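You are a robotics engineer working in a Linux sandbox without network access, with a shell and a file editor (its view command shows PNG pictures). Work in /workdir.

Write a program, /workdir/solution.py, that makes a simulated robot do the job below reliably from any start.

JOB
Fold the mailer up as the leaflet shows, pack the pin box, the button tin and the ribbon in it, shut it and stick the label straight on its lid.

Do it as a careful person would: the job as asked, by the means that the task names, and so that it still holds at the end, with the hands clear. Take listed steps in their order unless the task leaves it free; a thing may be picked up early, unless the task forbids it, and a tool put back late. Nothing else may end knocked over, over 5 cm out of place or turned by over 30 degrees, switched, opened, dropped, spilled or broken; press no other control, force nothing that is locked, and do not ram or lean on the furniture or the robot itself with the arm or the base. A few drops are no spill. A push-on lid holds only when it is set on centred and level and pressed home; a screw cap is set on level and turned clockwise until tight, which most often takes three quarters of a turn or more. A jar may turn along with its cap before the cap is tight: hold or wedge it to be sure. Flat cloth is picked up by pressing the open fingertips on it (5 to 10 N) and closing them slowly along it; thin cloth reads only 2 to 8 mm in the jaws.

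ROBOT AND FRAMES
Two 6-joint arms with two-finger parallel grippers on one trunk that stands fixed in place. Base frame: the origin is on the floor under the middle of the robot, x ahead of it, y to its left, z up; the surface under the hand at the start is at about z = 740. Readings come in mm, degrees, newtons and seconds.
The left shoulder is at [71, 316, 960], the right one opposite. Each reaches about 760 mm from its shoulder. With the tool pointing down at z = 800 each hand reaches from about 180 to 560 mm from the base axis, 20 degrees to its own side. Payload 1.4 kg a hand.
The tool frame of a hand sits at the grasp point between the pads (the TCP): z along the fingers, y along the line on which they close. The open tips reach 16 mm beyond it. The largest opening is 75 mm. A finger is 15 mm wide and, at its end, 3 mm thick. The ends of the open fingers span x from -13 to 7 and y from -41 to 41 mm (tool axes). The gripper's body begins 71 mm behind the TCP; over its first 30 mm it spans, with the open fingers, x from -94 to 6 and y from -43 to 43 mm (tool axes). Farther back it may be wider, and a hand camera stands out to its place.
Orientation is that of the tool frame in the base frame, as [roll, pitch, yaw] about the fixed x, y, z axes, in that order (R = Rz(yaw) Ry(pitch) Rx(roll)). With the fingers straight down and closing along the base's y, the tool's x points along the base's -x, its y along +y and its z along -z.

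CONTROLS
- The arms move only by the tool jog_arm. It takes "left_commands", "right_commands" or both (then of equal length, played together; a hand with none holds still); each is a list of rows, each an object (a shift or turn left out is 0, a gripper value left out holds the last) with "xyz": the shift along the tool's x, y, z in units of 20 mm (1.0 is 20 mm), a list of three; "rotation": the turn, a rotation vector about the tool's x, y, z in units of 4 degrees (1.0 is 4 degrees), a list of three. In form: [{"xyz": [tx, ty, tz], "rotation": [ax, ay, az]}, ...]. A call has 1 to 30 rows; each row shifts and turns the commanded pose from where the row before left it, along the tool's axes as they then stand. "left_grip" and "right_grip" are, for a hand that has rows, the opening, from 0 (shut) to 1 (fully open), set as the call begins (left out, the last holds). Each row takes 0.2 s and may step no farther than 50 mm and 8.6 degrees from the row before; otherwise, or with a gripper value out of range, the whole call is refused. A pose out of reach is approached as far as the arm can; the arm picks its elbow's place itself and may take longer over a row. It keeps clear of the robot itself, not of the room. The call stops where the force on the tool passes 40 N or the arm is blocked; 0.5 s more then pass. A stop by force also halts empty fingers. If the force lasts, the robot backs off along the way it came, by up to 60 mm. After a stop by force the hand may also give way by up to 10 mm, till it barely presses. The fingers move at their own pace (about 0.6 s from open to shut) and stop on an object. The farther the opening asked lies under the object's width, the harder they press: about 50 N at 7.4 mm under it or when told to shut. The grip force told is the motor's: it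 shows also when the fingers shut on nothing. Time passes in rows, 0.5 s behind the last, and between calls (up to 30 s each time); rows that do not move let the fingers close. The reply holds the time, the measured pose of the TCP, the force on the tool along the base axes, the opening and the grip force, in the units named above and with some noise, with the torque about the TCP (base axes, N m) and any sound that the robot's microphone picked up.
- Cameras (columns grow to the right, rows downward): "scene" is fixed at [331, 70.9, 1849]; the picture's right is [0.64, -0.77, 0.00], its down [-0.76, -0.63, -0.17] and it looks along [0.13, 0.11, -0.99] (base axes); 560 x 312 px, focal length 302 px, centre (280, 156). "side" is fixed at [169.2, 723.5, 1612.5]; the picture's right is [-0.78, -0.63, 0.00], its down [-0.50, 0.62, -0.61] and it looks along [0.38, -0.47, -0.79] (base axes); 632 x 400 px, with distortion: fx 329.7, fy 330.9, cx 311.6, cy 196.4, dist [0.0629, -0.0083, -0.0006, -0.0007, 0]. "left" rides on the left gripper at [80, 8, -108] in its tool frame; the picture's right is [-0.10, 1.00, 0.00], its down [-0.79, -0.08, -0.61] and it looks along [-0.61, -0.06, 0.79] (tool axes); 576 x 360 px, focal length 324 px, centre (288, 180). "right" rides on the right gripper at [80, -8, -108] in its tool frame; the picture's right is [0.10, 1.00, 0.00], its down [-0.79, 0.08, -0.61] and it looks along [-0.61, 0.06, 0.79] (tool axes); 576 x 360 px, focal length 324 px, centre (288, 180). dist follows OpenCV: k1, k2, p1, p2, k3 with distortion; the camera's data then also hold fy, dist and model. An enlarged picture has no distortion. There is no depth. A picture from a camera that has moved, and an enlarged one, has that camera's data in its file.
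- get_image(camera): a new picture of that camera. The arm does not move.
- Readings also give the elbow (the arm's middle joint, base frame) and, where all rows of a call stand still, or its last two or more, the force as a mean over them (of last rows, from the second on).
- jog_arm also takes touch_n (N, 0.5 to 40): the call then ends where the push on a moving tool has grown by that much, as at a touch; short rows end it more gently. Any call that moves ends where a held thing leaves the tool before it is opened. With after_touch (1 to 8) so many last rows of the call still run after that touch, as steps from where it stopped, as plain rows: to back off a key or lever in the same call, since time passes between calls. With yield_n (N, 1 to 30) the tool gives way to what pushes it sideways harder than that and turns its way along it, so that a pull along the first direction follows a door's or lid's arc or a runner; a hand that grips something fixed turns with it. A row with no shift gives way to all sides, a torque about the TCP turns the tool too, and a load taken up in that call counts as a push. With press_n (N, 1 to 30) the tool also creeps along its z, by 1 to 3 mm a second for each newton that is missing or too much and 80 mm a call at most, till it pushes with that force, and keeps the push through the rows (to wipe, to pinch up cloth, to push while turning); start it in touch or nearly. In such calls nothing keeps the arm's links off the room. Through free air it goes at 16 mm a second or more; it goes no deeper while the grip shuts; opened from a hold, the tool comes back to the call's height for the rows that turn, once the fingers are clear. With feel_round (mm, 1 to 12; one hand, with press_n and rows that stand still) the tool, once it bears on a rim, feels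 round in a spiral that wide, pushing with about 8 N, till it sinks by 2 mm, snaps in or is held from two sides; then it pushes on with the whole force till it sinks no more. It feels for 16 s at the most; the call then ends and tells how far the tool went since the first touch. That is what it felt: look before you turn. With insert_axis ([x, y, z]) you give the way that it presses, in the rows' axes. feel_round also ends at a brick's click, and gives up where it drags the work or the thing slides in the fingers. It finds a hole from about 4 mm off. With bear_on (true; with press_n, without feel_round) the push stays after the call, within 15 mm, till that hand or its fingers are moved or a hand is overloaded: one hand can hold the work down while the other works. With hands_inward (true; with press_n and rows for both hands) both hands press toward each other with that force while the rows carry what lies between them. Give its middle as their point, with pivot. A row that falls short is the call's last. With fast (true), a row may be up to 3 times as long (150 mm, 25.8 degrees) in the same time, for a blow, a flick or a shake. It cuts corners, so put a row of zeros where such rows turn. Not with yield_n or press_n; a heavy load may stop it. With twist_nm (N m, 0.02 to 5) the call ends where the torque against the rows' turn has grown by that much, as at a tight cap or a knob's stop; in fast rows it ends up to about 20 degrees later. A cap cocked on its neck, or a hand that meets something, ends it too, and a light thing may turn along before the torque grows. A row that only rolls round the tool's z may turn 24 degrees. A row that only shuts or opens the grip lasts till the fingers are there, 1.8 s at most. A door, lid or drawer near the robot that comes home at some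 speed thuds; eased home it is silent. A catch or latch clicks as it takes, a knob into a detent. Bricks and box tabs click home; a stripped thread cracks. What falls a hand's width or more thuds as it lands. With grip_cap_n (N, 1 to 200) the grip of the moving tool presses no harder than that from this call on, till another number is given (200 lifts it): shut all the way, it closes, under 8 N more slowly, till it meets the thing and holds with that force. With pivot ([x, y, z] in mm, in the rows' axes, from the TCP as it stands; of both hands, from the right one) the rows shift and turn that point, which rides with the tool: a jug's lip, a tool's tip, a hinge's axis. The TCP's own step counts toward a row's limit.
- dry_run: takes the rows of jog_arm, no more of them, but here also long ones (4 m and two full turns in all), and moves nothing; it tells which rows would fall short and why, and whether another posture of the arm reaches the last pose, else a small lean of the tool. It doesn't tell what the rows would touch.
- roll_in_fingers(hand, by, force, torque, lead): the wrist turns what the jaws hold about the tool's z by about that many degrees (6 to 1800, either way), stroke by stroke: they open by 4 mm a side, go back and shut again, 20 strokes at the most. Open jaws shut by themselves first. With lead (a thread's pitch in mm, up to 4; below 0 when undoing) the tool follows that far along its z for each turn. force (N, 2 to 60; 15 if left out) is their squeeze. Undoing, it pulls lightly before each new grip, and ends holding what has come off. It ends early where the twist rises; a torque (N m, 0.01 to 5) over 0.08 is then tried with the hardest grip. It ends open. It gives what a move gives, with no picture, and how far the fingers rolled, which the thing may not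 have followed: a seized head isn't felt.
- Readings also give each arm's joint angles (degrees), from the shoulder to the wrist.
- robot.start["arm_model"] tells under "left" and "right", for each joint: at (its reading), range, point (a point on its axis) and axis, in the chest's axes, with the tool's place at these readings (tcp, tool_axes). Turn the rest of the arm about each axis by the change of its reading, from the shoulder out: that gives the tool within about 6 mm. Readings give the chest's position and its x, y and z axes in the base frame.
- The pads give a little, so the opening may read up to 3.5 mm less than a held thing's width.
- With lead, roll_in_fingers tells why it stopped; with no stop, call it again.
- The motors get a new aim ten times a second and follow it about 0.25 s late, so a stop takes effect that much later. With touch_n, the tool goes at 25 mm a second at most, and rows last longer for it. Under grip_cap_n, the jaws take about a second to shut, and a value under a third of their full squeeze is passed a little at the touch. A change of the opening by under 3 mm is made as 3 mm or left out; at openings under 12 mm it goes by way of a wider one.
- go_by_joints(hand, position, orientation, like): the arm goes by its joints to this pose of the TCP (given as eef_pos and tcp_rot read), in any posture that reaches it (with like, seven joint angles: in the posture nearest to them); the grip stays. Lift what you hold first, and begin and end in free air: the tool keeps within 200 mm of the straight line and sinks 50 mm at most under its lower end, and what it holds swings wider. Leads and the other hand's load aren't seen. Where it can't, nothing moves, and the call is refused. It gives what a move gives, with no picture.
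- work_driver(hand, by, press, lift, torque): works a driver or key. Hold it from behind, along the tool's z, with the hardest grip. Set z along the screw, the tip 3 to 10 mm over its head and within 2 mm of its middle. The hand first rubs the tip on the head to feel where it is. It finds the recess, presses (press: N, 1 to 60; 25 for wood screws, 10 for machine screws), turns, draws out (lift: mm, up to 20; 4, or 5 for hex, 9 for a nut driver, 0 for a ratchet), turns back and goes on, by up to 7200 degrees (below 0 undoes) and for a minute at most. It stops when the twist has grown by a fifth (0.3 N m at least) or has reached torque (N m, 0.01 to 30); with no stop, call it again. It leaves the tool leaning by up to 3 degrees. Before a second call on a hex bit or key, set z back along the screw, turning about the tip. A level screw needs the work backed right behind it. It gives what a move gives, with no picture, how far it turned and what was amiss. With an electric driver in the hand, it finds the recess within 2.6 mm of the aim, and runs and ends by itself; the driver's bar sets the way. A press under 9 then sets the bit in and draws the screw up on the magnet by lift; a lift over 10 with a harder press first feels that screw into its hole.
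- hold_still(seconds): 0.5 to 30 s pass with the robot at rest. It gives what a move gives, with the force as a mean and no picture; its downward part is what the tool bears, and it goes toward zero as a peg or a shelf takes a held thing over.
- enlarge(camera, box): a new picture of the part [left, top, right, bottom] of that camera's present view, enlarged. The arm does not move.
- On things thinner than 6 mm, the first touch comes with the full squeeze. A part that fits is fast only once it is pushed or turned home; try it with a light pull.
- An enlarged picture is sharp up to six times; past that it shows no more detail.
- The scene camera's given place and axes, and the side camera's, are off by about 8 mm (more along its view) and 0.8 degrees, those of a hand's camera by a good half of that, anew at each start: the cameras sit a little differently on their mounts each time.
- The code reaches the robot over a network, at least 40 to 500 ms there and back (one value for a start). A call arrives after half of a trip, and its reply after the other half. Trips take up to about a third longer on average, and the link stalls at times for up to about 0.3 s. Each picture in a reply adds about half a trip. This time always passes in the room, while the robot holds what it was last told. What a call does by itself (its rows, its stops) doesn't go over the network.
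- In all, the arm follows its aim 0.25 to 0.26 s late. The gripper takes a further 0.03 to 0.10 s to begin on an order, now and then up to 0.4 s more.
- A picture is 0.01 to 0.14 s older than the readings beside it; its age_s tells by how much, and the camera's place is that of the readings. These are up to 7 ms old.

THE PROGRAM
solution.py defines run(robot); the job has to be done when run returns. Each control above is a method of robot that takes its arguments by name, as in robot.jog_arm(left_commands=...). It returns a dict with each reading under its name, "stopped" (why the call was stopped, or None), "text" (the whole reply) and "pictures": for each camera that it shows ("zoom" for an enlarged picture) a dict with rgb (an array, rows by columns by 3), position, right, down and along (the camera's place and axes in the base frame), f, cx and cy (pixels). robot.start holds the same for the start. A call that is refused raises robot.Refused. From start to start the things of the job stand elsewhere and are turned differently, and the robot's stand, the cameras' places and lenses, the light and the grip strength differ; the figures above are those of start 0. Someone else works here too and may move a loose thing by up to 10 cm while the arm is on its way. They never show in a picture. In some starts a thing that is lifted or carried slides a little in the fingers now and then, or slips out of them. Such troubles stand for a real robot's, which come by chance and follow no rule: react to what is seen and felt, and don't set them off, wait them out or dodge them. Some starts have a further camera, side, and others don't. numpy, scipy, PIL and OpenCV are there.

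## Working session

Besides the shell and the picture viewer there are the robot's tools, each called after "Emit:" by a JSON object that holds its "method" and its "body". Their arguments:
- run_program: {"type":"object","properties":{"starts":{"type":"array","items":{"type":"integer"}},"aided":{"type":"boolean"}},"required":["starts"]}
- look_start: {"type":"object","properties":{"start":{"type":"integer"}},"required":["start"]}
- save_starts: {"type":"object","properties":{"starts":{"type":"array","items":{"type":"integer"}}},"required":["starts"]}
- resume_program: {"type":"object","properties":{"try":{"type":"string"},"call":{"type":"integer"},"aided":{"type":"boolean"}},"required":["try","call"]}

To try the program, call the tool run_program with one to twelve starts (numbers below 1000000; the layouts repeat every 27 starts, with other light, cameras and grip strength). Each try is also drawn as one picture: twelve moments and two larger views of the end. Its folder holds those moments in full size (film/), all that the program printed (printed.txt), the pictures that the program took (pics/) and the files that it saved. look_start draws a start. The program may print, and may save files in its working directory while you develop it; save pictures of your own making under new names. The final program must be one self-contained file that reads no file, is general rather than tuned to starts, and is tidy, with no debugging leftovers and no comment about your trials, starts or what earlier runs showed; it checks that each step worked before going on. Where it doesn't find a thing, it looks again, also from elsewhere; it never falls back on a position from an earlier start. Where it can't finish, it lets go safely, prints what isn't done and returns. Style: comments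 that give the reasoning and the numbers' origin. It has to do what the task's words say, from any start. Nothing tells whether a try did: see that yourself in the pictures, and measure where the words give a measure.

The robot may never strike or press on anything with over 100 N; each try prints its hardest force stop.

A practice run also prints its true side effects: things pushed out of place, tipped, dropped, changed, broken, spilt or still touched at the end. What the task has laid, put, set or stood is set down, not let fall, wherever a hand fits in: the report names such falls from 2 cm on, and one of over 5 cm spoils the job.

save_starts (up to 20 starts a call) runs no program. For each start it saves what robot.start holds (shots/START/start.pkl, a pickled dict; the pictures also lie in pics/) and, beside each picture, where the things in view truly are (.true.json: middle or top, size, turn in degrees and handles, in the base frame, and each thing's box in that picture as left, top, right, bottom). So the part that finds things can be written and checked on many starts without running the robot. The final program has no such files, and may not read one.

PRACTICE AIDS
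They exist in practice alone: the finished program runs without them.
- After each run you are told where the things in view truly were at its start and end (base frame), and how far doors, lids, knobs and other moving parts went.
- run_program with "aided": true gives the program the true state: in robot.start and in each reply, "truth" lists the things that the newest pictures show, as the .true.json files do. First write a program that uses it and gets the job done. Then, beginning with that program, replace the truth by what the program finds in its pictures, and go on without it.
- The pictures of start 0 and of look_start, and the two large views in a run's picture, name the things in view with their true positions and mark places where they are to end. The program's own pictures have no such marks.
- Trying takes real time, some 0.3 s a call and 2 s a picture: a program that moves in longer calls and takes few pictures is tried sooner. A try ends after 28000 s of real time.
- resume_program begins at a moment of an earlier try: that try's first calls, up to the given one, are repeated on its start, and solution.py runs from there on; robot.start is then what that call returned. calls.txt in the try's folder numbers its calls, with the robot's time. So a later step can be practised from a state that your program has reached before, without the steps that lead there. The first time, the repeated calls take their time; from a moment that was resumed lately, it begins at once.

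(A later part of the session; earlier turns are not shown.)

```bash
cd /workdir && wc -l src/*.py && cat src/work.py
```

```text
   223 src/arm.py
   173 src/base.py
    65 src/box.py
   114 src/cal.py
   117 src/dev.py
    98 src/find.py
   139 src/fit.py
   396 src/fold.py
   148 src/label.py
   131 src/lid.py
    53 src/main.py
   198 src/move.py
   192 src/pack.py
    95 src/plan.py
   227 src/see.py
    68 src/shape.py
   475 src/work.py
  2912 total


# ---------------------------------------------------------------------------------------------- strokes
# A stroke is written for the mailer's right side, in its frame, and mirrored for the left. Each comes in several
# variants (mostly ways to lean the hand), and the one is taken that the arm reaches with the most room.

def lean(toward, tilt, camera):
    """Tool axes: fingers down, the camera's side at one heading, and then the hand leaned toward another."""
    return turn(way(toward + 90), tilt) @ axes(-Z, x=way(camera))


class Key:
    """One moment of a stroke. The inner face of one fingertip (finger: its side of the tool's y) is at point."""

    def __init__(self, point, R, width, finger=0, push=(0, 0, 0), angles=None):
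        self.point, self.R, self.width, self.finger, self.push, self.angles = vec(*point), R, width, finger, vec(*push), angles or {}
        self.behind = 0                         # how far behind the fingertips the push acts
        self.carried = np.eye(4)                # where the hand has taken the mailer by then

    def moved(self, by, **changes):
        key = copy.copy(self)
        key.__dict__.update(changes, point=self.point + by)
        return key

    def back(self, mm):
        return self.moved(-mm * self.R[:, 2], push=0 * Z)

    def placed(self, M, side):
        """The pose between the fingertips, the push, and where on the tool that acts."""
        M, flip, contact = M @ self.carried, vec(side, 1, 1), self.finger * self.width / 2 * Y
        T = pose(flip * (self.point - self.R @ contact), flip[:, None] * self.R * vec(1, side, 1))
        return M @ T, M[:3, :3] @ (flip * self.push), side * contact - self.behind * Z


class Stroke:
    """A variant of a stroke for one arm. make(**how) gives its keys; cost ranks it among the others."""

    def __init__(self, arm, side, make, how, cost, touch):
        self.arm, self.side, self.make, self.how, self.cost, self.touch = arm, side, make, how, cost, [on_side(name, side) for name in touch]
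        self.shapes = []

    def keys(self):
        return self.make(**self.how)

    def revise(self, **how):
        self.keys = self.make(**self.how | how)

    def like(self, other):
        A, B = (stroke.keys[1].placed(np.eye(4), stroke.side)[0] for stroke in (self, other))
        return self.arm is other.arm and np.less(gap(A, B), (9, 5)).all()


def variants(arms, make, touch, side=None, **ranges):
    """Strokes for all combinations of the ranges {name: {value: cost}}; side is each arm's own unless given."""
    return [Stroke(arm, side or arm.side, make, dict(zip(ranges, values)), sum(r[v] for r, v in zip(ranges.values(), values)), touch)
            for arm in arms for values in itertools.product(*ranges.values())]


def around(best, step, below, above, cost=1.0):
    return {best + i * step: cost * abs(i) ** 1.3 for i in range(-below, above + 1)}


def crowding(spare):
    """Cost of having little room: none from 10 mm on, and steep where the margins are used up."""
    return 0.4 * max(0, 10 - spare) + 2 * max(0, -spare)


SWINGS = (40, -70, -35, 0)
NO_PLAN = (np.inf,)     # a plan is its score, the lower the better, followed by its strokes


def best_of(plans):
    return min(plans, key=lambda plan: plan[0], default=NO_PLAN)


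def strokes_of(plan):
    if plan is NO_PLAN:
        raise NoRoom('the hands have no room for it')
    note(f'{plan[0]:.1f}', *plan[1:]) #dev
    return plan[1:]


class Bench:
    """The robot, the mailer and the things around it."""

    def __init__(self, body):
        self.body, self.mailer, self.table = body, Mailer(HANDIEST), None      # where to aim the cameras till it is seen
        self.ground = TABLE + 90                # the hands stay above this till the things on the table have been found
        self.wall = -380                        # in y; the room's wall is close on the right, but beyond the trunk and the table
        self.things, self.packed = {}, {}       # those that are packed are kept in the mailer's frame
        self.holder = None                      # the stroke of a hand that has the mailer in its jaws
        self.tolerance = np.inf                 # by how much a plan's score may exceed that on an empty table
        self.latest, self.failed = None, []     # the stroke under way, and those that came to grief

    def supposing(self, M=None, angles=None, **changes):
        """A copy to plan with, in which the mailer stands at M or has these angles."""
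        other = copy.copy(self)
        other.__dict__.update(changes, mailer=Mailer(self.mailer.M if M is None else M, self.mailer.angles).folded(angles))
        return other

    def angle(self, name, side=1):
        return self.mailer.angles[on_side(name, side)]

    def expect(self, angles, side=1):
        self.mailer = self.mailer.folded(angles, side)

    def where(self, name):
        """A thing's pose when it was last seen, or None."""
        return self.mailer.M @ self.packed[name].T if name in self.packed else self.things[name].T if name in self.things else None

    def note_item(self, name, T):
        """An item has been seen at T; None while it is in a hand."""
        self.things.pop(name, None)
        self.packed.pop(name, None)
        if T is not None and on_card(T):
            self.packed[name] = Thing(inv(self.mailer.M) @ T, ITEMS[name], 0)
        elif T is not None:
            self.things[name] = Thing(T, ITEMS[name], 6)

    def on_top(self, x, y):
        return cv2.pointPolygonTest(self.table, (x, y), False) > 0

    def clearance(self):
        """A function that tells how near balls of these radii come to the things on the table, up to 80 mm."""
        things = cKDTree(np.vstack([0 * Z] + [thing.points for thing in self.things.values()]))
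        return lambda pts, radii=0: (np.minimum(things.query(pts, distance_upper_bound=80)[0], 80) - radii).min()

    def space(self, mailer, touch=(), other=None):
        packed = {name: apply(mailer.M, thing.points) for name, thing in self.packed.items()}
        return Space({name: thing.points for name, thing in self.things.items()} | packed, mailer, self.ground, self.wall, touch, other)

    # ------------------------------------------------------------------ planning

    def examine(self, stroke, least):
        """Find the stroke's postures and the room that they leave; give up once it is under least."""
        arm, stroke.shapes, spare, q = stroke.arm, [], np.inf, None
        stroke.why = {} #dev
        for key in stroke.keys:
            T, push, contact = key.placed(self.mailer.M, stroke.side)
            q, left = arm.solve(T) if q is None else arm.follow(T, q)
            spare = min(spare, arm.slack(q) - 3 * left)
            why(stroke, reach=arm.slack(q) - 3 * left) #dev
            if spare >= least and np.linalg.norm(push) > 2:
                # The robot checks the posture that it is aimed at, which under a push lies far from the true one.
                aimed = arm.strained(q, push, contact)
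                stroke.shapes.append(Shape(arm, aimed - arm.bend(aimed), key.width))
                spare = min(spare, stroke.shapes[-1].from_trunk() - 8, 2 * arm.room(aimed))
                why(stroke, aimtrunk=stroke.shapes[-1].from_trunk() - 8, aim=2 * arm.room(aimed)) #dev
            if spare >= least:
                stroke.shapes.append(Shape(arm, q, key.width))
                mailer = self.mailer.folded(key.angles, stroke.side).carried(key.carried)
                margins = self.space(mailer, stroke.touch).margins(stroke.shapes[-1])
                spare = min(spare, *margins.values())
                why(stroke, **margins) #dev
            if spare < least:
                break
        return spare

    def ranked(self, strokes, beside, count=1):
        """Plans for the best few of the strokes, while the other arm passes through the shapes beside[arm]."""
        found = []
        for stroke in sorted(strokes, key=lambda stroke: stroke.cost):
            limit = found[count - 1][0] if len(found) >= count else 60
            if stroke.cost >= limit:
                break
            least = max(-6, np.interp(limit - stroke.cost, [0, 4, 52], [10, 0, -20]))      # the inverse of crowding
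            spare = self.examine(stroke, least)
            for other in beside.get(stroke.arm, ()):
                if spare >= least:
                    spare = min([shape.from_arm(other) - 8 for shape in stroke.shapes] + [spare])
                    why(stroke, arm=min([shape.from_arm(other) - 8 for shape in stroke.shapes])) #dev
            if spare >= least:
                found = sorted(found + [(stroke.cost + crowding(spare) + 6 * sum(map(stroke.like, self.failed)), stroke)], key=lambda plan: plan[0])
        return found[:count]

    def plan(self, strokes):
        """The best of the strokes, with the other arm at rest."""
        return best_of(self.ranked(strokes, {self.body.other(arm): [Shape(arm, self.lookout(arm), 75)] for arm in self.body.arms}))

    def plan_pair(self, strokes, helpers):
        """One of the strokes, and one of helpers(other arm) to go with it."""
        best = NO_PLAN
        for score, stroke in self.ranked(strokes, {}, 4):
            if score < best[0] - 2:
                other = self.body.other(stroke.arm)
                best = best_of([best] + [(score + extra, stroke, helper) for extra, helper in self.ranked(helpers(other), {other: stroke.shapes})])
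        return best

    # ------------------------------------------------------------------ free air

    def travel(self, arm, q, width, load=0, blocked=()):
        """To the posture q, clear of everything known. Empty jaws go to width on the way."""
        arm.load = load
        try:
            other = self.body.other(arm)
            rows = self.space(self.mailer, other=Shape(other, other.aim_q, other.width)).route(arm, q, (arm.width, width), blocked)
        finally:
            arm.load = 0
        start, first = arm.aim_q, len(rows) if load else len(rows) // 2 * (abs(width - 75 * arm.grip) > 1)
        try:
            self.body.play({arm: rows[:first]})
            if not load:
                arm.grip = width / 75
                self.body.play({arm: rows[first:]}, grip_cap_n=200)
        except Trouble:     # it met something unseen, so only the way that it came is known to be clear
            reached = np.argmin([sweep(row - arm.q) for row in rows])
            self.body.play({arm: rows[:reached][::-1] + [start]})
            if len(blocked) > 1 or sweep(rows[reached] - q) < 50:
                raise
            self.travel(arm, q, width, load, (*blocked, rows[reached]))

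    def approach(self, stroke, load=0):
        """To the stroke's first key."""
        key, self.latest = stroke.keys[0], stroke
        q, left = stroke.arm.solve(key.placed(self.mailer.M, stroke.side)[0])
        if left > 8:
            raise Trouble(f'the {stroke.arm.name} arm cannot reach its work')
        self.travel(stroke.arm, q, key.width, load)

    def lookout(self, arm):
        """High and to its own side, where an arm hides little from above and its camera sees the walls end on."""
        y = max(0.6 * self.mailer.M[1, 3] - 490 * arm.side, self.wall + 65)
        return arm.watching(apply(self.mailer.M, (0, 30, 50)), vec(290, y, 1040))

    def parks(self, arm, *swings):
        """Postures with the hand drawn in high and swung inward by so many degrees, as far as there is room."""
        def roomy(q):
            margins = self.space(self.mailer).margins(Shape(arm, q, 75))
            return min(margins.values()) > 5 and (q[0] >= 0 or margins['wall'] > 80)     # the wall may run askew beside the trunk
        return list(filter(roomy, [vec(swing, -15, 105, 82, 90, 0) for swing in swings]))

    def rest(self, *arms):
        for arm in arms:
            q = self.lookout(arm)
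            if sweep(q - arm.aim_q) > 45 or arm.grip < 1:
                self.travel(arm, q, 75)

    def back_off(self):
        """After a mishap: end every push, open the jaws a little and draw the hands back, the one that holds last."""
        holder, self.holder = self.holder, None
        for arm in sorted(self.body.arms, key=lambda arm: bool(holder) and arm is holder.arm):
            T, rows = arm.now, [arm.q]
            if T[2, 3] < TABLE + 215:
                for mm in (0, 0, 0, 15, 30, 45, 60):
                    rows.append(arm.follow(shifted(T, mm * unit(Z / 3 - T[:3, 2])), rows[-1], lever=60)[0])
                arm.push = np.zeros(3)
                self.body.play({arm: rows[:3]})
                arm.grip = min(1, (arm.width + 14 * (arm.width > 1)) / 75)
                self.body.play({arm: rows})

    # ------------------------------------------------------------------ looking

    def see(self, cameras, loose=(), others=()):
        """Fit the mailer to new pictures; others are further likely states. Gives how far it was off, and how well it fits."""
        guesses = [self.mailer.folded(angles) for angles in ({}, *others)]
        pics = [self.body.close_up(camera, np.vstack([guess.points(PANELS) for guess in guesses])) for camera in cameras]
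        self.mailer, share = RIM.search(guesses, pics, loose)
        surveyed(self, guesses, loose, pics, share) #dev
        return np.dot(gap(self.mailer.M, guesses[0].M), (1, 2)), share

    def survey(self, loose=(), others=()):
        """Look at the mailer from above and from both sides, till it is where the cameras were aimed."""
        for _ in range(4):
            self.rest(*self.body.arms)
            angles = self.mailer.angles
            off, share = self.see(('scene', 'left', 'right'), loose, others)
            if off < 40 and share > 0.2:
                return
            self.mailer = Mailer(self.mailer.M, angles)
            if share <= 0.2:        # any crease may have been bent, but for those that the tabs have locked
                locked = min(self.angle('right wall top', side) for side in (1, -1)) > 70
                loose = [name for name in RIM.names[1:] if not locked or 'lid' in name or 'flap' in name]
        raise Trouble('the mailer cannot be made out')

    def hidden(self, T, eye):
        """Does the mailer stand between the eye and a thing at T? Its points lie 8 mm apart."""
        rim = T[:3, 3] + np.array([22 * way(deg) + 12 * Z for deg in range(0, 360, 45)])
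        sight = rim + np.arange(0, 250, 4)[:, None, None] * unit(eye - T[:3, 3])
        return cKDTree(self.mailer.points(PANELS)).query(sight, distance_upper_bound=7)[0].min() < 7

    def overlook(self, arm, T):
        """Bring the hand's camera nearly over T. False if it finds no clear view."""
        space, target = self.space(self.mailer), T[:3, 3]
        for dx, dy, dz in itertools.product((-30, 20, -80, -140, 60), (0, -60, 60), (330, 280)):
            q = arm.watching(target, target + (dx, arm.side * dy, dz))
            camera = arm.tool(q) @ arm.mount
            if unit(apply(inv(camera), target))[2] > cos(22) and not self.hidden(T, camera[:3, 3]) and min(space.margins(Shape(arm, q, 75)).values()) > 15:
                self.make_way(self.body.other(arm), lambda shape: shape.from_arm(Shape(arm, q, 75)) > 90)
                self.travel(arm, q, 75)
                self.body.wait()
                return True
        return False

    def viewpoints(self, T=None, thorough=True):
        """Names of cameras to try, one after the other, with the arms put elsewhere in between; first for a thing at T."""
        if T is None:
            yield 'scene'
        else:
            # Into the mailer a hand sees much better: the walls' shadows and the lamp's glare do not blur the outlines.
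            if not on_card(T) and not self.hidden(T, self.body.overhead[:3, 3]):
                self.uncover(T[:3, 3])
                yield 'scene'
            for arm in sorted(self.body.arms, key=lambda arm: arm.side * T[1, 3]):
                with contextlib.suppress(Trouble):
                    yield from [arm.name] * self.overlook(arm, T)
        for swing in SWINGS * thorough:
            for arm in self.body.arms:
                with contextlib.suppress(Trouble):
                    for q in self.parks(arm, swing):
                        self.travel(arm, q, 75)
            self.body.wait()
            yield from ('scene', 'left', 'right')

    def make_way(self, arm, clear):
        """Take the arm aside, unless its shape is clear already."""
        postures = [arm.aim_q, self.lookout(arm)] + self.parks(arm, *SWINGS[::-1])
        q = next((q for q in postures if clear(Shape(arm, q, 75))), arm.aim_q)
        if q is not arm.aim_q:
            self.travel(arm, q, 75)

    def uncover(self, point):
        """Let the scene camera see the point."""
        for arm in self.body.arms:
            self.make_way(arm, lambda shape: not shape.hides(point, self.body.overhead[:3, 3]))

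    def standing(self, name, T):
        """The pose T, at the height of what the thing would lie on there."""
        def over(F, size):
            return (np.abs(apply(inv(F), T[:3, 3])[:2]) < vec(*size[:2]) / 2).all()
        on_board = 'board' not in self.things or over(self.things['board'].T, SIZES['board'])
        height = SIZES['feeder'][2] if name == 'label' else CARD if over(self.mailer.M, (186, 98)) else SIZES['board'][2] * on_board
        return shifted(on_table(*T[:2, 3], heading(T[:, 0])), height * Z)

    def inspect(self, name, camera, T, reach=14, sway=90, expected=True):
        """The thing's pose if a close-up shows it near T and in T's plane, else None."""
        pic = self.body.close_up(camera, T[None, :3, 3], max(SIZES[name]) / 2 + reach + 15)
        # In glare or deep shadow only the shape is left, which does not tell the tin from the ribbon.
        for look in [None] + ['any change'] * (name in ITEMS and not on_card(T) and (expected or name == 'pin box')):
            outline = Outline(name, pic, T, look)
            x, score = outline.refine(np.zeros(3), reach, sway)
            inspected(self, name, camera, outline, x, score) #dev
            if score > outline.surely - EXPECTED * expected:
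                return outline.placed(x)

    def find(self, name, likely=None, thorough=True):
        """A thing's pose: where it is likely to be, or else anywhere on the table or in the mailer."""
        def places(camera):
            if likely is not None:
                yield likely
            pic = self.body.look(camera)
            areas = [(self.standing(name, on_table(0, 0, 0)) @ pose(520 * X), (350, 750))]
            for F, reach in [(self.standing(name, self.mailer.M), (70, 35))] * (name in ITEMS) + areas:
                outline = Outline(name, pic, F)
                yield from map(outline.placed, outline.candidates(*reach))

        others = [T for T in map(self.where, set(ITEMS) - {name}) if T is not None]
        for camera in self.viewpoints(likely if likely is None else self.standing(name, likely), thorough):
            for place in places(camera):
                # The outline of one item can be taken for another's.
                if place is likely or all(np.hypot(*(place - T)[:2, 3]) > 25 for T in others):
                    T = self.inspect(name, camera, self.standing(name, place), expected=place is likely)
                    if T is not None:
                        return T
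        raise Trouble(f'the {name} is nowhere to be seen')

    def begin(self, stroke, load=0):
        """To the stroke's first key, with the other arm out of the way. Someone may have moved the mailer meanwhile."""
        other, planned = self.body.other(stroke.arm), self.mailer
        self.rest(other)
        self.approach(stroke, load)
        off, _ = self.see(('scene', other.name))
        self.mailer = Mailer(self.mailer.M, planned.angles)
        if off > 10:
            raise Moved('the mailer was moved')
        self.mailer = planned

    # ------------------------------------------------------------------ at the work

    def rows(self, stroke, keys, mm=15, deg=6, fewest=1):
        """Motor angles and pushes along straight lines through the keys."""
        arm, self.latest = stroke.arm, stroke
        rows, A, q, push = [], arm.aim, arm.aim_q, arm.push
        for key in keys:
            B, next_push, arm.contact = key.placed(self.mailer.M, stroke.side)
            d, a = gap(A, B)
            n = int(max(d / mm, a / deg, np.linalg.norm(next_push - push) / 5, fewest) * 0.999) + 1
            for t in np.arange(1, n + 1) / n:
                q, left = arm.follow(between(A, B, t), q)
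                if left > 0.5:
                    q, left = arm.follow(between(A, B, t), q, lever=50)     # at a joint's end the hand leans a little instead
                if left > 8:
                    raise Trouble(f'the {arm.name} arm cannot reach its work')
                rows.append(np.r_[q, push + t * (next_push - push)])
            A, push = B, next_push
        return rows

    def go(self, stroke, *keys, mm=15, deg=6, squeeze=0, **options):
        """Through the keys in steps of that size, with the jaws as the first has them."""
        rows = self.rows(stroke, keys, mm, deg)
        stroke.arm.grip = max(0, keys[0].width - squeeze) / 75
        self.body.play({stroke.arm: rows}, **options)

    def poise(self, stroke, *keys, **options):
        """As go, but ending in free air and as exactly as the joints allow."""
        self.go(stroke, *keys, **options)
        self.body.settle(stroke.arm)

    def pinch(self, stroke, key):
        """Shut the jaws on card, which they read as 2 to 2.6 mm."""
        self.go(stroke, key, key, key, squeeze=CARD)
        if not 1 < stroke.arm.width < 6:
            raise Trouble(f'the {stroke.arm.name} jaws missed the card')

    def insist(self, stroke, *keys, within=3, **options):
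        """As go, against card that pushes back: at each key the push grows till the fingertip is there. True if it is."""
        extra = np.zeros(3)
        for key in keys:
            for _ in range(6):
                self.go(stroke, *[key.moved(0, push=key.push + extra)] * 2, mm=8, **options)
                frame = self.mailer.M[:3, :3] * vec(stroke.side, 1, 1)
                miss = (key.point - self.fingertip(stroke, key.finger)) * vec(0, 1, 1)
                if np.linalg.norm(miss) < within:
                    break
                extra += 0.8 * stroke.arm.force_for(frame @ miss) @ frame
                extra /= max(1, np.linalg.norm(extra) / 8)
            peek(self, f'{_} {key.point} {key.push + extra}', stroke, key.finger) #dev
            if np.linalg.norm(miss) > 3 * within:
                return False
        return True

    def fingertip(self, stroke, finger=0):
        """Where a fingertip is, in the stroke's own frame."""
        p = apply(stroke.arm.now, stroke.side * finger * stroke.arm.width / 2 * Y)
        return apply(inv(self.mailer.M), p) * vec(stroke.side, 1, 1)

    def follow_holder(self):
        """The mailer goes where the hand that holds it goes."""
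        held, now = self.holder.keys[3].placed(np.eye(4), self.holder.side)[0], self.holder.arm.now
        yaw = heading((now @ inv(held))[:, 1]) - 90
        self.mailer = Mailer(on_table(*(now[:3, 3] - turn(Z, yaw) @ held[:3, 3])[:2], yaw), self.mailer.angles)

    @contextlib.contextmanager
    def gripped(self, stroke):
        """One hand holds a panel meanwhile. The stroke's keys: above, around it, shut, and pressing down."""
        above, around_it, shut, upright = stroke.keys[:4]
        self.begin(stroke)
        self.poise(stroke, around_it)
        self.pinch(stroke, shut)
        self.holder = stroke
        self.go(stroke, upright, squeeze=CARD)
        self.expect(upright.angles)
        self.follow_holder()
        yield
        self.follow_holder()
        self.go(stroke, stroke.keys[2], squeeze=CARD)
        self.go(stroke, *[stroke.keys[1]] * 2, stroke.keys[0])
        self.holder = None
        self.expect(stroke.keys[0].angles)

    @contextlib.contextmanager
    def pressed(self, *strokes):
        """One hand or both press the mailer down meanwhile. A stroke's keys: above, near, in touch, and pressing."""
        for stroke, start in zip(strokes, (self.begin, self.approach)):
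            start(stroke)
            self.poise(stroke, stroke.keys[1])
            # By degrees: fingertips that slip off an edge under the whole force hit the table hard.
            touch, press = stroke.keys[2:4]
            for share in (0.3, 0.6, 1):
                self.go(stroke, *[touch] * (share < 0.5), press.moved(0, push=share * press.push), mm=4)
                if self.fingertip(stroke)[2] < touch.point[2] - 7:
                    raise Trouble(f'the {stroke.arm.name} fingertips found no hold')
            peek(self, f'holds {touch.point}', stroke) #dev
        yield
        self.body.play({stroke.arm: self.rows(stroke, stroke.keys[2::-1]) for stroke in strokes})
```

```bash
cd /workdir && cat src/main.py && cat exp.py && cat b.sh
```

```text
# ---------------------------------------------------------------------------------------------- the job

def leaflet(bench):
    """The steps, in the leaflet's order."""
    left, right = bench.body.arms
    # The back wall comes first, or the lid's weight tips the blank over; and once more, as it has to stand by itself.
    walls = [FoldWall(bench, 'back wall', 76, 66), FoldWall(bench, 'front wall', 64, 54), FoldWall(bench, 'back wall', 86, 79)]
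    edges = {arm: LiftEdge(bench, SIDE_PANELS[2], -28, arm.side) for arm in (right, left)}      # best before the front wall is in the way
    ears = {arm: [FoldEar(bench, arm, 'right front ear'), FoldEar(bench, arm, 'right back ear')] for arm in edges}
    raising, rolling = {arm: RaiseSide(bench, arm) for arm in (left, right)}, {arm: RollSide(bench, arm) for arm in edges}
    packing = [Pack(bench, name) for name in SLOTS]
    closing = [FoldWing(bench, right), FoldWing(bench, left), FoldFlap(bench, 'fold the tuck flap'), Shut(bench, 'shut the lid'),
               LayLabel(bench, 'lay the label on the lid'), PressLabel(bench, 'stick the label down straight')]
    closing[0].needs = packing      # the last item may have pushed the first
    for arm in edges:
        chain = [*walls, *ears[arm], raising[arm], rolling[arm], *packing, *closing]
        for first, second in [*zip(chain, chain[1:]), (walls[0], edges[arm]), (edges[arm], raising[arm])]:
            second.after += (first,)
    return [walls[0], *edges.values(), *walls[1:], *ears[right], *ears[left], *raising.values(), *rolling.values(), *packing, *closing]


def advance(bench, steps):
    """Achieves the first step; or, if that has no room yet, one at the mailer's other end, which makes the mailer shorter."""
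    ready = [step for step in steps if not set(step.after) & set(steps)]
    for bench.tolerance, choice in ((9, ready[:1]), (11, ready), (np.inf, 3 * ready)):
        for step in choice:
            with contextlib.suppress(NoRoom):
                step.achieve()
                return steps.remove(step)
    raise Trouble(f'there is no room to {steps[0].what}')


def run(robot):
    robot = Counting(robot); to_log() #dev
    robot.start = pickle.load(open('/workdir/runs/' + RESUME, 'rb'))['start'] if RESUME else robot.start #dev
    bench = Bench(Body(robot))
    bench, first = begin_dev(bench, robot) #dev
    steps = leaflet(bench)
    steps = steps[max(0, first):STOP] #dev
    try:
        get_ready(bench)
        while steps:
            checkpoint(bench, steps) #dev
            advance(bench, steps)
        checkpoint(bench, steps) #dev
        print('Done: the mailer is folded, packed, shut and labelled.')
    except (Trouble, robot.Refused) as trouble:
        print(f'Stopped: {trouble}.\nNot done:', ', '.join(dict.fromkeys(step.what for step in steps)))
        with contextlib.suppress(Trouble, robot.Refused):
            bench.back_off()
            bench.rest(*bench.body.arms)
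STOP = None
cd /workdir; cat src/base.py src/arm.py src/shape.py src/see.py src/box.py src/fit.py src/find.py src/plan.py src/work.py src/cal.py src/move.py src/fold.py src/pack.py src/lid.py src/label.py src/main.py > /tmp/all.py; if [ "$1" = final ]; then grep -v "#dev$" /tmp/all.py > solution.py; else cat /tmp/all.py src/dev.py exp.py > solution.py; fi; python3 -m py_compile solution.py
```

```bash
cd /workdir && cat src/move.py src/plan.py src/find.py
```

```text
# ---------------------------------------------------------------------------------------------- holding and moving the mailer

LID_TOP = 62.0          # height of the shut lid
DICE = np.random.default_rng(0)
EFFORT = 5              # by how much a plan's score has to gain for a move of the mailer to be worth it


def by_front_wall(bench, arm, D=None, force=9):
    """The jaws take the front wall from above, stand it upright and press the mailer down by it, or take it along by D."""
    wall = PANELS['front wall']

    def make(u, tilt, rest=bench.angle('front wall')):
        def at(deg, width, force=0):
            point = apply(about(wall.hinge, wall.axis, deg), (u, -88, CARD / 2))
            return Key(point, turn(wall.axis, deg - 90) @ lean(0, tilt, 0), width, push=-force * Z, angles={'front wall': deg})
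        keys = [at(rest, 36).back(55), at(rest, 36), at(rest, CARD), at(90, CARD, force)]
        return keys if D is None else keys + along(keys[3], D) + [key.moved(0, carried=D) for key in keys[1::-1]]

    return variants([arm], make, ['front wall'], u=around(55, 10, 3, 1), tilt=around(42, 8, 4, 0, 2 if D is None else 0.5))


def on_side_wall(arm, force=17):
    """Shut fingers press on the top of a side wall, leaning away from the lid's wing. Their edge lies aslant, as that top is narrow."""
    def make(v, toward, tilt):
        down = Key((91, v, 64 + 3 * sin(tilt)), lean(toward, tilt, toward - 90), 0).moved(-3 * cos(tilt) * X)
        return [down.back(45).moved(10 * Z), down.moved(6 * Z), down, down.moved(0, push=-force * Z, angles={'lid': 60})]

    return variants([arm], make, list(PANELS), v=around(-20, 12, 1, 1), toward=around(-24, 12, 0, 2), tilt=around(45, 8, 1, 1))


def along(key, D):
    return [key.moved(0, carried=between(np.eye(4), D, t)) for t in np.linspace(0, 1, 4)]


def by_pressing(bench, D, arms, places, height, force):
    """Two fingertips press on level card and take it along by D: they grip it twice as well as the table does."""
    def make(u, toward, tilt):
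        R = lean(toward, tilt, toward)
        down = Key((u, -8, height + 6 * abs(R[2, 0])), R, 56, angles={'floor': 0})
        keys = [down.back(45).moved((10 + bench.angle('floor')) * Z, angles={}), down.moved(8 * Z), down, down.moved(0, push=-force * Z)]
        shift = apply(D, down.point) - down.point
        dragging = down.moved(0, push=force * (0.45 * shift / max(np.linalg.norm(shift), 10) - Z))
        return keys + along(dragging, D) + [key.moved(0, carried=D) for key in keys[::-3]]

    headings = {base + off: abs(off) / 10 for base in (0, 180) for off in (0, -20, 20, -40, 40)}
    tilts = around(30, 15, 2, 1) if height > CARD else around(0, 15, 1, 2)      # on the lid, two hands have to lean apart
    return variants(arms, make, ['lid'] * (height > CARD), side=1, u=places, toward=headings, tilt=tilts)


def plan_move(bench, D):
    arms, shut = bench.body.arms, bench.angle('lid') > 80
    if bench.angle('front wall') > 50 and not shut:
        return bench.plan([stroke for arm in arms for stroke in by_front_wall(bench, arm, D, 1)])
    end, height = (64, LID_TOP) if shut else (124, CARD)

    def own_end(arm):
        return by_pressing(bench, D, [arm], {end * arm.side: 0}, height, 7)

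    # One hand alone hardly turns the mailer about itself, so it takes the end that has farther to go.
    ways = {u: np.linalg.norm(apply(D, u * X) - u * X) for u in (end, -end)}
    alone = {u: 20 - 10 * far / max(ways.values()) for u, far in ways.items()}
    return best_of([bench.plan_pair(own_end(arms[0]), own_end), bench.plan(by_pressing(bench, D, arms, alone, height, 10))])


def move_toward(bench, goal):
    """One leg of the way; pressing fingertips slip by a fifth of it, and must stay on their panel."""
    M, walled = bench.mailer.M, bench.angle('front wall') > 50 and bench.angle('lid') <= 80
    most = 1 / max(1, *np.divide(gap(M, goal), (220, 45) if walled else (110, 35)))
    for share in (most, 0.6 * most, 0.3 * most):
        D = inv(M) @ between(M, goal, share)
        _, *strokes = plan_move(bench, D)
        if strokes:
            break
    else:
        raise Trouble('no hand has room to move the mailer')
    note(f'move {goal[:2, 3].round()} {heading(goal[:, 0]):.0f} x{share:.1f}', *strokes) #dev
    # Briskly: the back wall sinks by most of a degree for each second of sliding.
    if walled:
        with bench.gripped(strokes[0]):
            bench.go(strokes[0], *strokes[0].keys[5:8], squeeze=CARD, mm=40, deg=8)
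    else:
        with bench.pressed(*strokes):
            count = int(np.dot(gap(np.eye(4), D), (1, 2.2)) / 50) + 1       # the same for both hands, to keep them in step
            bench.body.play({stroke.arm: bench.rows(stroke, stroke.keys[4:9], 40, 8, count) for stroke in strokes})
            bench.mailer = bench.mailer.carried(D)
        bench.mailer = Mailer(between(M, goal, 0.85 * share), bench.mailer.angles)


def likely_places(bench, strokes):
    """Poses that the mailer can be slid to, first those that promise room for strokes like these (planned at HANDIEST)."""
    M, room = bench.mailer.M, bench.clearance()
    card = apply(inv(M), bench.mailer.points(PANELS))
    feet = cv2.convexHull(np.float32(card[(card[:, 2] < 25) & (card[:, 1] > -90), :2]))[:, 0]
    parts = [np.c_[shape.points()] for stroke in strokes for shape in stroke.shapes]
    hands = np.unique(12 * np.round(np.vstack(parts + [np.r_[HANDIEST[:3, 3], 0]]) / 12), axis=0)
    hands = hands[hands[:, 2] - hands[:, 3] < TABLE + 110]

    def awkward(T):
        off = np.r_[T[:2, 3] - HANDIEST[:2, 3], heading(T[:, 0]) + 90] / (45, 170, 22)
        spare = room(apply(T @ inv(HANDIEST), hands[:, :3]), hands[:, 3]) - 15
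        return off @ off + np.dot(gap(M, T), (1 / 100, 1 / 35)) + min(0.3 * crowding(spare), 9) + 0.3 * max(0, 22 - room(apply(T, card)))

    offset = DICE.uniform(-1, 1, 3) * (15, 15, 7.5)     # so that a second search tries other places
    grid = [on_table(*x + offset) for x in itertools.product(range(305, 486, 30), range(-280, 321, 30), range(-135, -44, 15))]
    for T in sorted((T for T in grid if room(apply(T, card)) > 12), key=awkward):
        tightest = min(18, room(apply(M, card)) - 2, room(apply(T, card)) - 2)
        if (all(room(apply(between(M, T, t), card)) > tightest for t in np.arange(0.1, 1, 0.1))
                and all(bench.on_top(*apply(T, (*foot, 0))[:2]) for foot in feet)):
            yield T


def make_room(bench, plan):
    """The strokes of plan(bench). The mailer is moved first if they would have much more room elsewhere."""
    here = plan(bench)
    free = plan(bench.supposing(HANDIEST, things={})) if here[0] > EFFORT else here
    if here[0] >= free[0] + EFFORT:
        look_around(bench)
        here = plan(bench)
    for tolerance in (bench.tolerance, np.inf):
        if here[0] < free[0] + EFFORT:
            break
        least, goal = here[0] - EFFORT, None
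        for n, T in enumerate(likely_places(bench, free[1:])):
            least, goal = best_of([(least, goal), (plan(bench.supposing(T))[0], T)])
            if least < free[0] + 1 + 0.5 * n or n > (40 if least < np.inf else 150):
                break
        print(f'  here {here[0]:.1f} free {free[0]:.1f} best {least:.1f} after', locals().get('n')) #dev
        if (here[0] if goal is None else least) > free[0] + tolerance:
            return strokes_of(NO_PLAN)
        if goal is None:
            break
        left = np.inf
        while left > 1:
            move_toward(bench, goal)
            bench.survey()
            before, left = left, np.divide(gap(bench.mailer.M, goal), (20, 6)).max()
            if left > before - 0.4:
                break
        here = plan(bench)
        if here[0] < least + EFFORT:
            break
    return strokes_of(here)


class Step:
    """One thing to achieve: plan finds its strokes, do makes them, and done judges by what was seen afterwards."""
    tries = 4
    after = ()          # steps that have to come first
    needs = ()          # steps that are made good first, if they no longer hold
    loose = ()          # creases that may have any angle afterwards
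    others = ()         # how several creases lie if it fails

    def __init__(self, bench, what):
        self.bench, self.what, self.made = bench, what, 0

    def attempt(self):
        self.do(*make_room(self.bench, self.plan))

    def look(self):
        self.bench.survey(self.loose, self.others)

    def recover(self):
        for last in (False, True):
            try:
                self.bench.back_off()
                self.look()
                return look_around(self.bench)
            except Trouble:
                if last:
                    raise

    def achieve(self):
        why, self.made = 'it did not stay', 0
        for _ in range(self.tries + 3):
            if self.done() or self.made >= self.tries:
                break
            for step in self.needs:
                step.achieve()
            announce(self) #dev
            self.bench.latest = None
            try:
                self.attempt()
                self.look()
                self.made += 1
            except Trouble as trouble:
                print('  TROUBLE', trouble, whence(trouble)) #dev
                why = trouble
                if not isinstance(trouble, Moved):
                    self.made += 1
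                    self.bench.failed += filter(None, [self.bench.latest])
                if self.bench.latest or not isinstance(trouble, NoRoom):
                    self.recover()
                if isinstance(trouble, NoRoom):
                    raise
        if not self.done():
            raise Trouble(f'could not {self.what} ({why})')


# ---------------------------------------------------------------------------------------------- keeping clear

class Thing:
    """A block, or a round thing, that stands at the pose T of its foot. The arms keep berth mm away from it."""

    def __init__(self, T, size, berth=10):
        self.T, self.size, self.berth = T, vec(*size), berth
        half = np.maximum(self.size / 2 + berth - 10, 1)
        grid = np.array(list(itertools.product(*[np.linspace(-1, 1, min(int(h / 7) + 2, 15)) for h in half])))
        grid = grid[np.abs(grid).max(1) == 1]
        if size[0] == size[1]:
            grid[:, :2] /= np.maximum(1, np.linalg.norm(grid[:, :2], axis=1, keepdims=True))
        self.points = apply(T, grid * half + self.size / 2 * Z)


class Space:
    """What one arm has to keep clear of: things {name: points}, the mailer and the other arm.

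    Its fingers, but nothing else of it, may meet what is named in touch."""

    def __init__(self, things, mailer, ground, wall, touch, other):
        self.ground, self.wall, self.other = ground, wall, other
        self.things = np.vstack([np.empty((0, 3))] + [pts for name, pts in things.items() if name not in touch])
        # Card that lies flat counts as table.
        self.card, self.touched = (pts[pts[:, 2] > TABLE + 5] for pts in map(mailer.points, (set(PANELS) - set(touch), set(PANELS) & set(touch))))
        self.touched = np.vstack([self.touched] + [pts for name, pts in things.items() if name in touch])

    def margins(self, shape):
        """Room to spare in mm, beyond what the errors of each kind of obstacle call for."""
        pts, radii = shape.points()
        behind = (shape.T[:3, 3] - pts) @ shape.T[:3, 2]
        out = {'trunk': shape.from_trunk() - 3, 'table': (pts[:, 2] - radii - self.ground + np.interp(behind, [0, 70], [12, -3])).min(),
               'wall': (pts[:, 1] - radii).min() - self.wall + 10}
        if self.other:
            out['arm'] = shape.from_arm(self.other) - 8
        if len(self.things):
            out['things'] = min(shape.from_fingers(self.things).min(), shape.from_rest(self.things).min()) - 10
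        if len(self.card):
            out['card'] = min(shape.from_fingers(self.card).min() - 1, shape.from_rest(self.card).min() - 4)
        if len(self.touched):
            out['touched'] = shape.from_rest(self.touched).min() - 2
        return out

    def route(self, arm, goal, widths, blocked):
        """Motor angles from the arm's aim to the goal, around the blocked ones: two random trees are grown till they meet."""
        start, rng = arm.aim_q, np.random.default_rng(0)

        def spare_at(q):
            return min(self.margins(Shape(arm, q, widths[int(sweep(q - start) > sweep(q - goal))])).values())

        ends = [(q, min(spare_at(q), WIDE_BERTH) - 2) for q in (start, goal)]

        def free(a, b):
            n = int(sweep(b - a) / 12) + 1
            for i in rng.permutation(n):
                q = a + (b - a) * (i + 1) / n
                if spare_at(q) < min([WIDE_BERTH] + [spare + 0.08 * sweep(q - end) for end, spare in ends]) or any(
                        sweep(q - bad) < min(150, 0.8 * sweep(start - bad), 0.8 * sweep(goal - bad)) for bad in blocked):
                    return False
            return True

        trees, way = ([[start]], [[goal]]), [start, goal] if free(start, goal) else None
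        for attempt in range(1500):
            if way:
                break
            mine, theirs = trees[attempt % 2], trees[1 - attempt % 2]
            # Less of the second and third joints lifts the hand, and above the work there is mostly room.
            wish = start + (goal - start) * rng.uniform() + rng.normal(vec(0, -12, -8, 0, 0, 0), vec(20, 15, 20, 25, 25, 30))
            wish = np.clip(wish, arm.chain.lo + 4, arm.chain.hi - 4)
            branch = min(mine, key=lambda b: sweep(wish - b[-1]))
            q = branch[-1] + (wish - branch[-1]) * min(1, rng.uniform(30, 160) / sweep(wish - branch[-1]))
            if free(branch[-1], q):
                mine.append(branch + [q])
                link = min(theirs, key=lambda b: sweep(q - b[-1]))
                if free(q, link[-1]):
                    way = (mine[-1] + link[::-1])[::-1 if attempt % 2 else 1]
        if not way:
            raise Trouble(f'the {arm.name} arm finds no clear way')
        rows, i = [], 0
        while i < len(way) - 1:
            j = next(j for j in range(len(way) - 1, i, -1) if j == i + 1 or free(way[i], way[j]))
            n = int(max(sweep(way[j] - way[i]) / 36, np.abs(way[j] - way[i])[[0, 3, 4, 5]].sum() / 9)) + 1
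            rows += list(np.linspace(way[i], way[j], n + 1)[1:])
            i = j
        return rows


WIDE_BERTH = 20


def sweep(dq):
    """About how far the hand moves, in mm, when the joints turn by dq."""
    return np.linalg.norm(dq * vec(7, 7, 6, 4.5, 3.3, 2.2))


# ---------------------------------------------------------------------------------------------- seeing the other things

ITEMS = {'pin box': (56, 36, 16), 'button tin': (45, 45, 16), 'ribbon': (48, 48, 16)}
SIZES = {**ITEMS, 'label': (55, 80, 0), 'board': (100, 230, 8), 'feeder': (120, 110, 75)}
# What each thing has more of than its surroundings, from the logarithms of red, green and blue: these keep their
# differences in light and shadow. The clipping leaves out the wood's own yellow and the card's blue.
MARKS = {'pin box': lambda r, g, b: np.maximum((r + g) / 2 - b, 0.5),
         'button tin': lambda r, g, b: np.maximum(b - g, 0.05),
         'ribbon': lambda r, g, b: np.minimum(r, b),
         'label': lambda r, g, b: np.minimum(r, b),
         'board': lambda r, g, b: b - r,
         'anything packed': lambda r, g, b: np.maximum(r, (r + b) / 2) - g,     # under the lamp, glare bleaches their colours
         'any change': lambda *rgb: rgb - 0.7 * np.mean(rgb, axis=0)}
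# The share of its outline that stands out in a close-up of each; grain and shadows on the wood pass for pale things most.
SURELY = {'pin box': 0.52, 'button tin': 0.52, 'ribbon': 0.67, 'label': 0.7, 'board': 0.4, 'anything packed': 0.54, 'any change': 0.88}
EXPECTED = 0.1          # so much less will do where the thing was expected


def on_card(T):
    return np.isclose(T[2, 3], TABLE + CARD)


class Outline:
    """Finds a thing of known size that stands on the plane of the frame F, by the contrast across its outline."""

    def __init__(self, name, pic, F, look=None):
        look = look or ('anything packed' if on_card(F) else name)
        self.pic, self.F, self.size, self.marks = pic, F, vec(*SIZES[name]), np.array(MARKS[look](*pic.logs), ndmin=3)
        self.round, self.surely = self.size[0] == self.size[1], SURELY[look]
        self.wall = self.size[2] * (on_card(F) or name not in ('ribbon', 'board'))      # the others have their mark on their sides too
        if self.round:
            self.out = np.array([way(deg) for deg in range(0, 360, 9)])
            self.points = self.out * self.size / 2
        else:
            self.out = np.repeat([X, Y, -X, -Y], 10, axis=0)
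            self.points = (self.out + cross(self.out, Z) * np.tile(np.linspace(-0.85, 0.85, 10), 4)[:, None]) * self.size / 2

    def shown(self, pts):
        px = self.pic.pixels(apply(self.F, pts)) - 0.5
        return np.array([ndimage.map_coordinates(mark, [px[..., 1], px[..., 0]], order=1, mode='nearest') for mark in self.marks])

    def scores(self, poses, step):
        """For each x, y, yaw: the share of the outline that stands out over this step (mm)."""
        c, s = (f(poses[:, 2])[:, None, None] for f in (cos, sin))
        pts, out = (c * a - s * cross(a, Z) for a in (self.points, self.out))
        pts = pts + poses[:, None] * vec(1, 1, 0) + self.size[2] * Z
        pts -= self.wall * Z * (((apply(inv(self.F), self.pic.T[:3, 3]) - pts) * out).sum(2, keepdims=True) > 0)
        contrast = self.shown(pts - step * out) - self.shown(pts + step * out)
        contrast = contrast[0] if len(contrast) == 1 else 10 * (contrast ** 2).sum(0)
        return (contrast / (np.abs(contrast) + 0.15)).mean(1)

    def refine(self, x, reach, sway=90):
        """The best x, y, yaw within reach (mm) and sway (degrees) of x, and its score."""
        for step in (5, 2.5, 1.2, 0.5):
            turned = np.degrees(2 * step / self.size.max())
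            grid = [by * np.arange(-np.ceil(far / by), np.ceil(far / by) + 1) for far, by in ((reach, step), (reach, step), (sway * (not self.round), turned))]
            poses = x + np.array(list(itertools.product(*grid)))
            x, reach, sway = poses[self.scores(poses, max(step, 1.5)).argmax()], 1.5 * step, 1.5 * turned
        return x, self.scores(x[None], 3)[0]

    def candidates(self, *reach, count=3):
        """Likely poses within reach (along x and y) of the frame's origin, the best first."""
        poses = np.array(list(itertools.product(*[np.arange(-far, far + 1, 7.0) for far in reach], [0])))
        scores = np.max([self.scores(poses + yaw * Z, 9) for yaw in ([0] if self.round else (0, 45, 90, 135))], axis=0)
        found = []
        for _ in range(3 * count):
            best = poses[scores.argmax()]
            scores[np.linalg.norm(poses - best, axis=1) < 40] = -9
            found.append(self.refine(best, 10))
        return [x for x, score in sorted(found, key=lambda pair: -pair[1])[:count] if score > self.surely / 3.5]

    def placed(self, x):
        return self.F @ pose(x * vec(1, 1, 0), turn(Z, x[2]))


def largest(mask):
    _, parts, stats, _ = cv2.connectedComponentsWithStats(np.uint8(mask))
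    return np.uint8(parts == 1 + np.argmax(np.r_[stats[1:, 4], 0]))


def table_and_leaflet(pic, M):
    """The corners of the table as far as it shows, and the foot of the leaflet, which leans back behind the blank."""
    r, g, b = pic.logs
    card, k = largest(pic.tealness()[0] > 0.2), np.ones((3, 3), np.uint8)
    beside = (cv2.dilate(card, k, iterations=8) > cv2.dilate(card, k, iterations=2)) & (r - b > 0.3)
    warm, bright = np.median((r - b)[beside]), np.median(g[beside])
    wood = cv2.morphologyEx(np.uint8((r - b > warm - 0.2) & (g > bright - 0.3)), cv2.MORPH_OPEN, k)
    flat = pic.on_level(np.dstack(np.meshgrid(*map(np.arange, pic.size))) + 0.5, TABLE)
    table = cv2.convexHull(np.float32(flat[largest(wood | cv2.dilate(card, k, iterations=2)) > 0][:, :2]))
    paper = (r - b < warm - 0.17) & (r > g - 0.06) & (g > bright - 0.25) & (flat[..., 0] > M[0, 3] + 100) & (np.abs(flat[..., 1] - M[1, 3]) < 600)
    sheet = flat[largest(cv2.morphologyEx(np.uint8(paper), cv2.MORPH_OPEN, k)) > 0]
    if len(sheet) < 500:
        return table, None
    corners = cv2.approxPolyDP(cv2.convexHull(np.float32(sheet[:, :2])), 9, True)[:, 0]
    feet = [on_table(*(a + c) / 2, heading(c - a)) for a, c in zip(corners, np.roll(corners, -1, 0)) if a[1] - c[1] > 200]
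    return table, min(feet, key=lambda T: T[0, 3], default=None)
```

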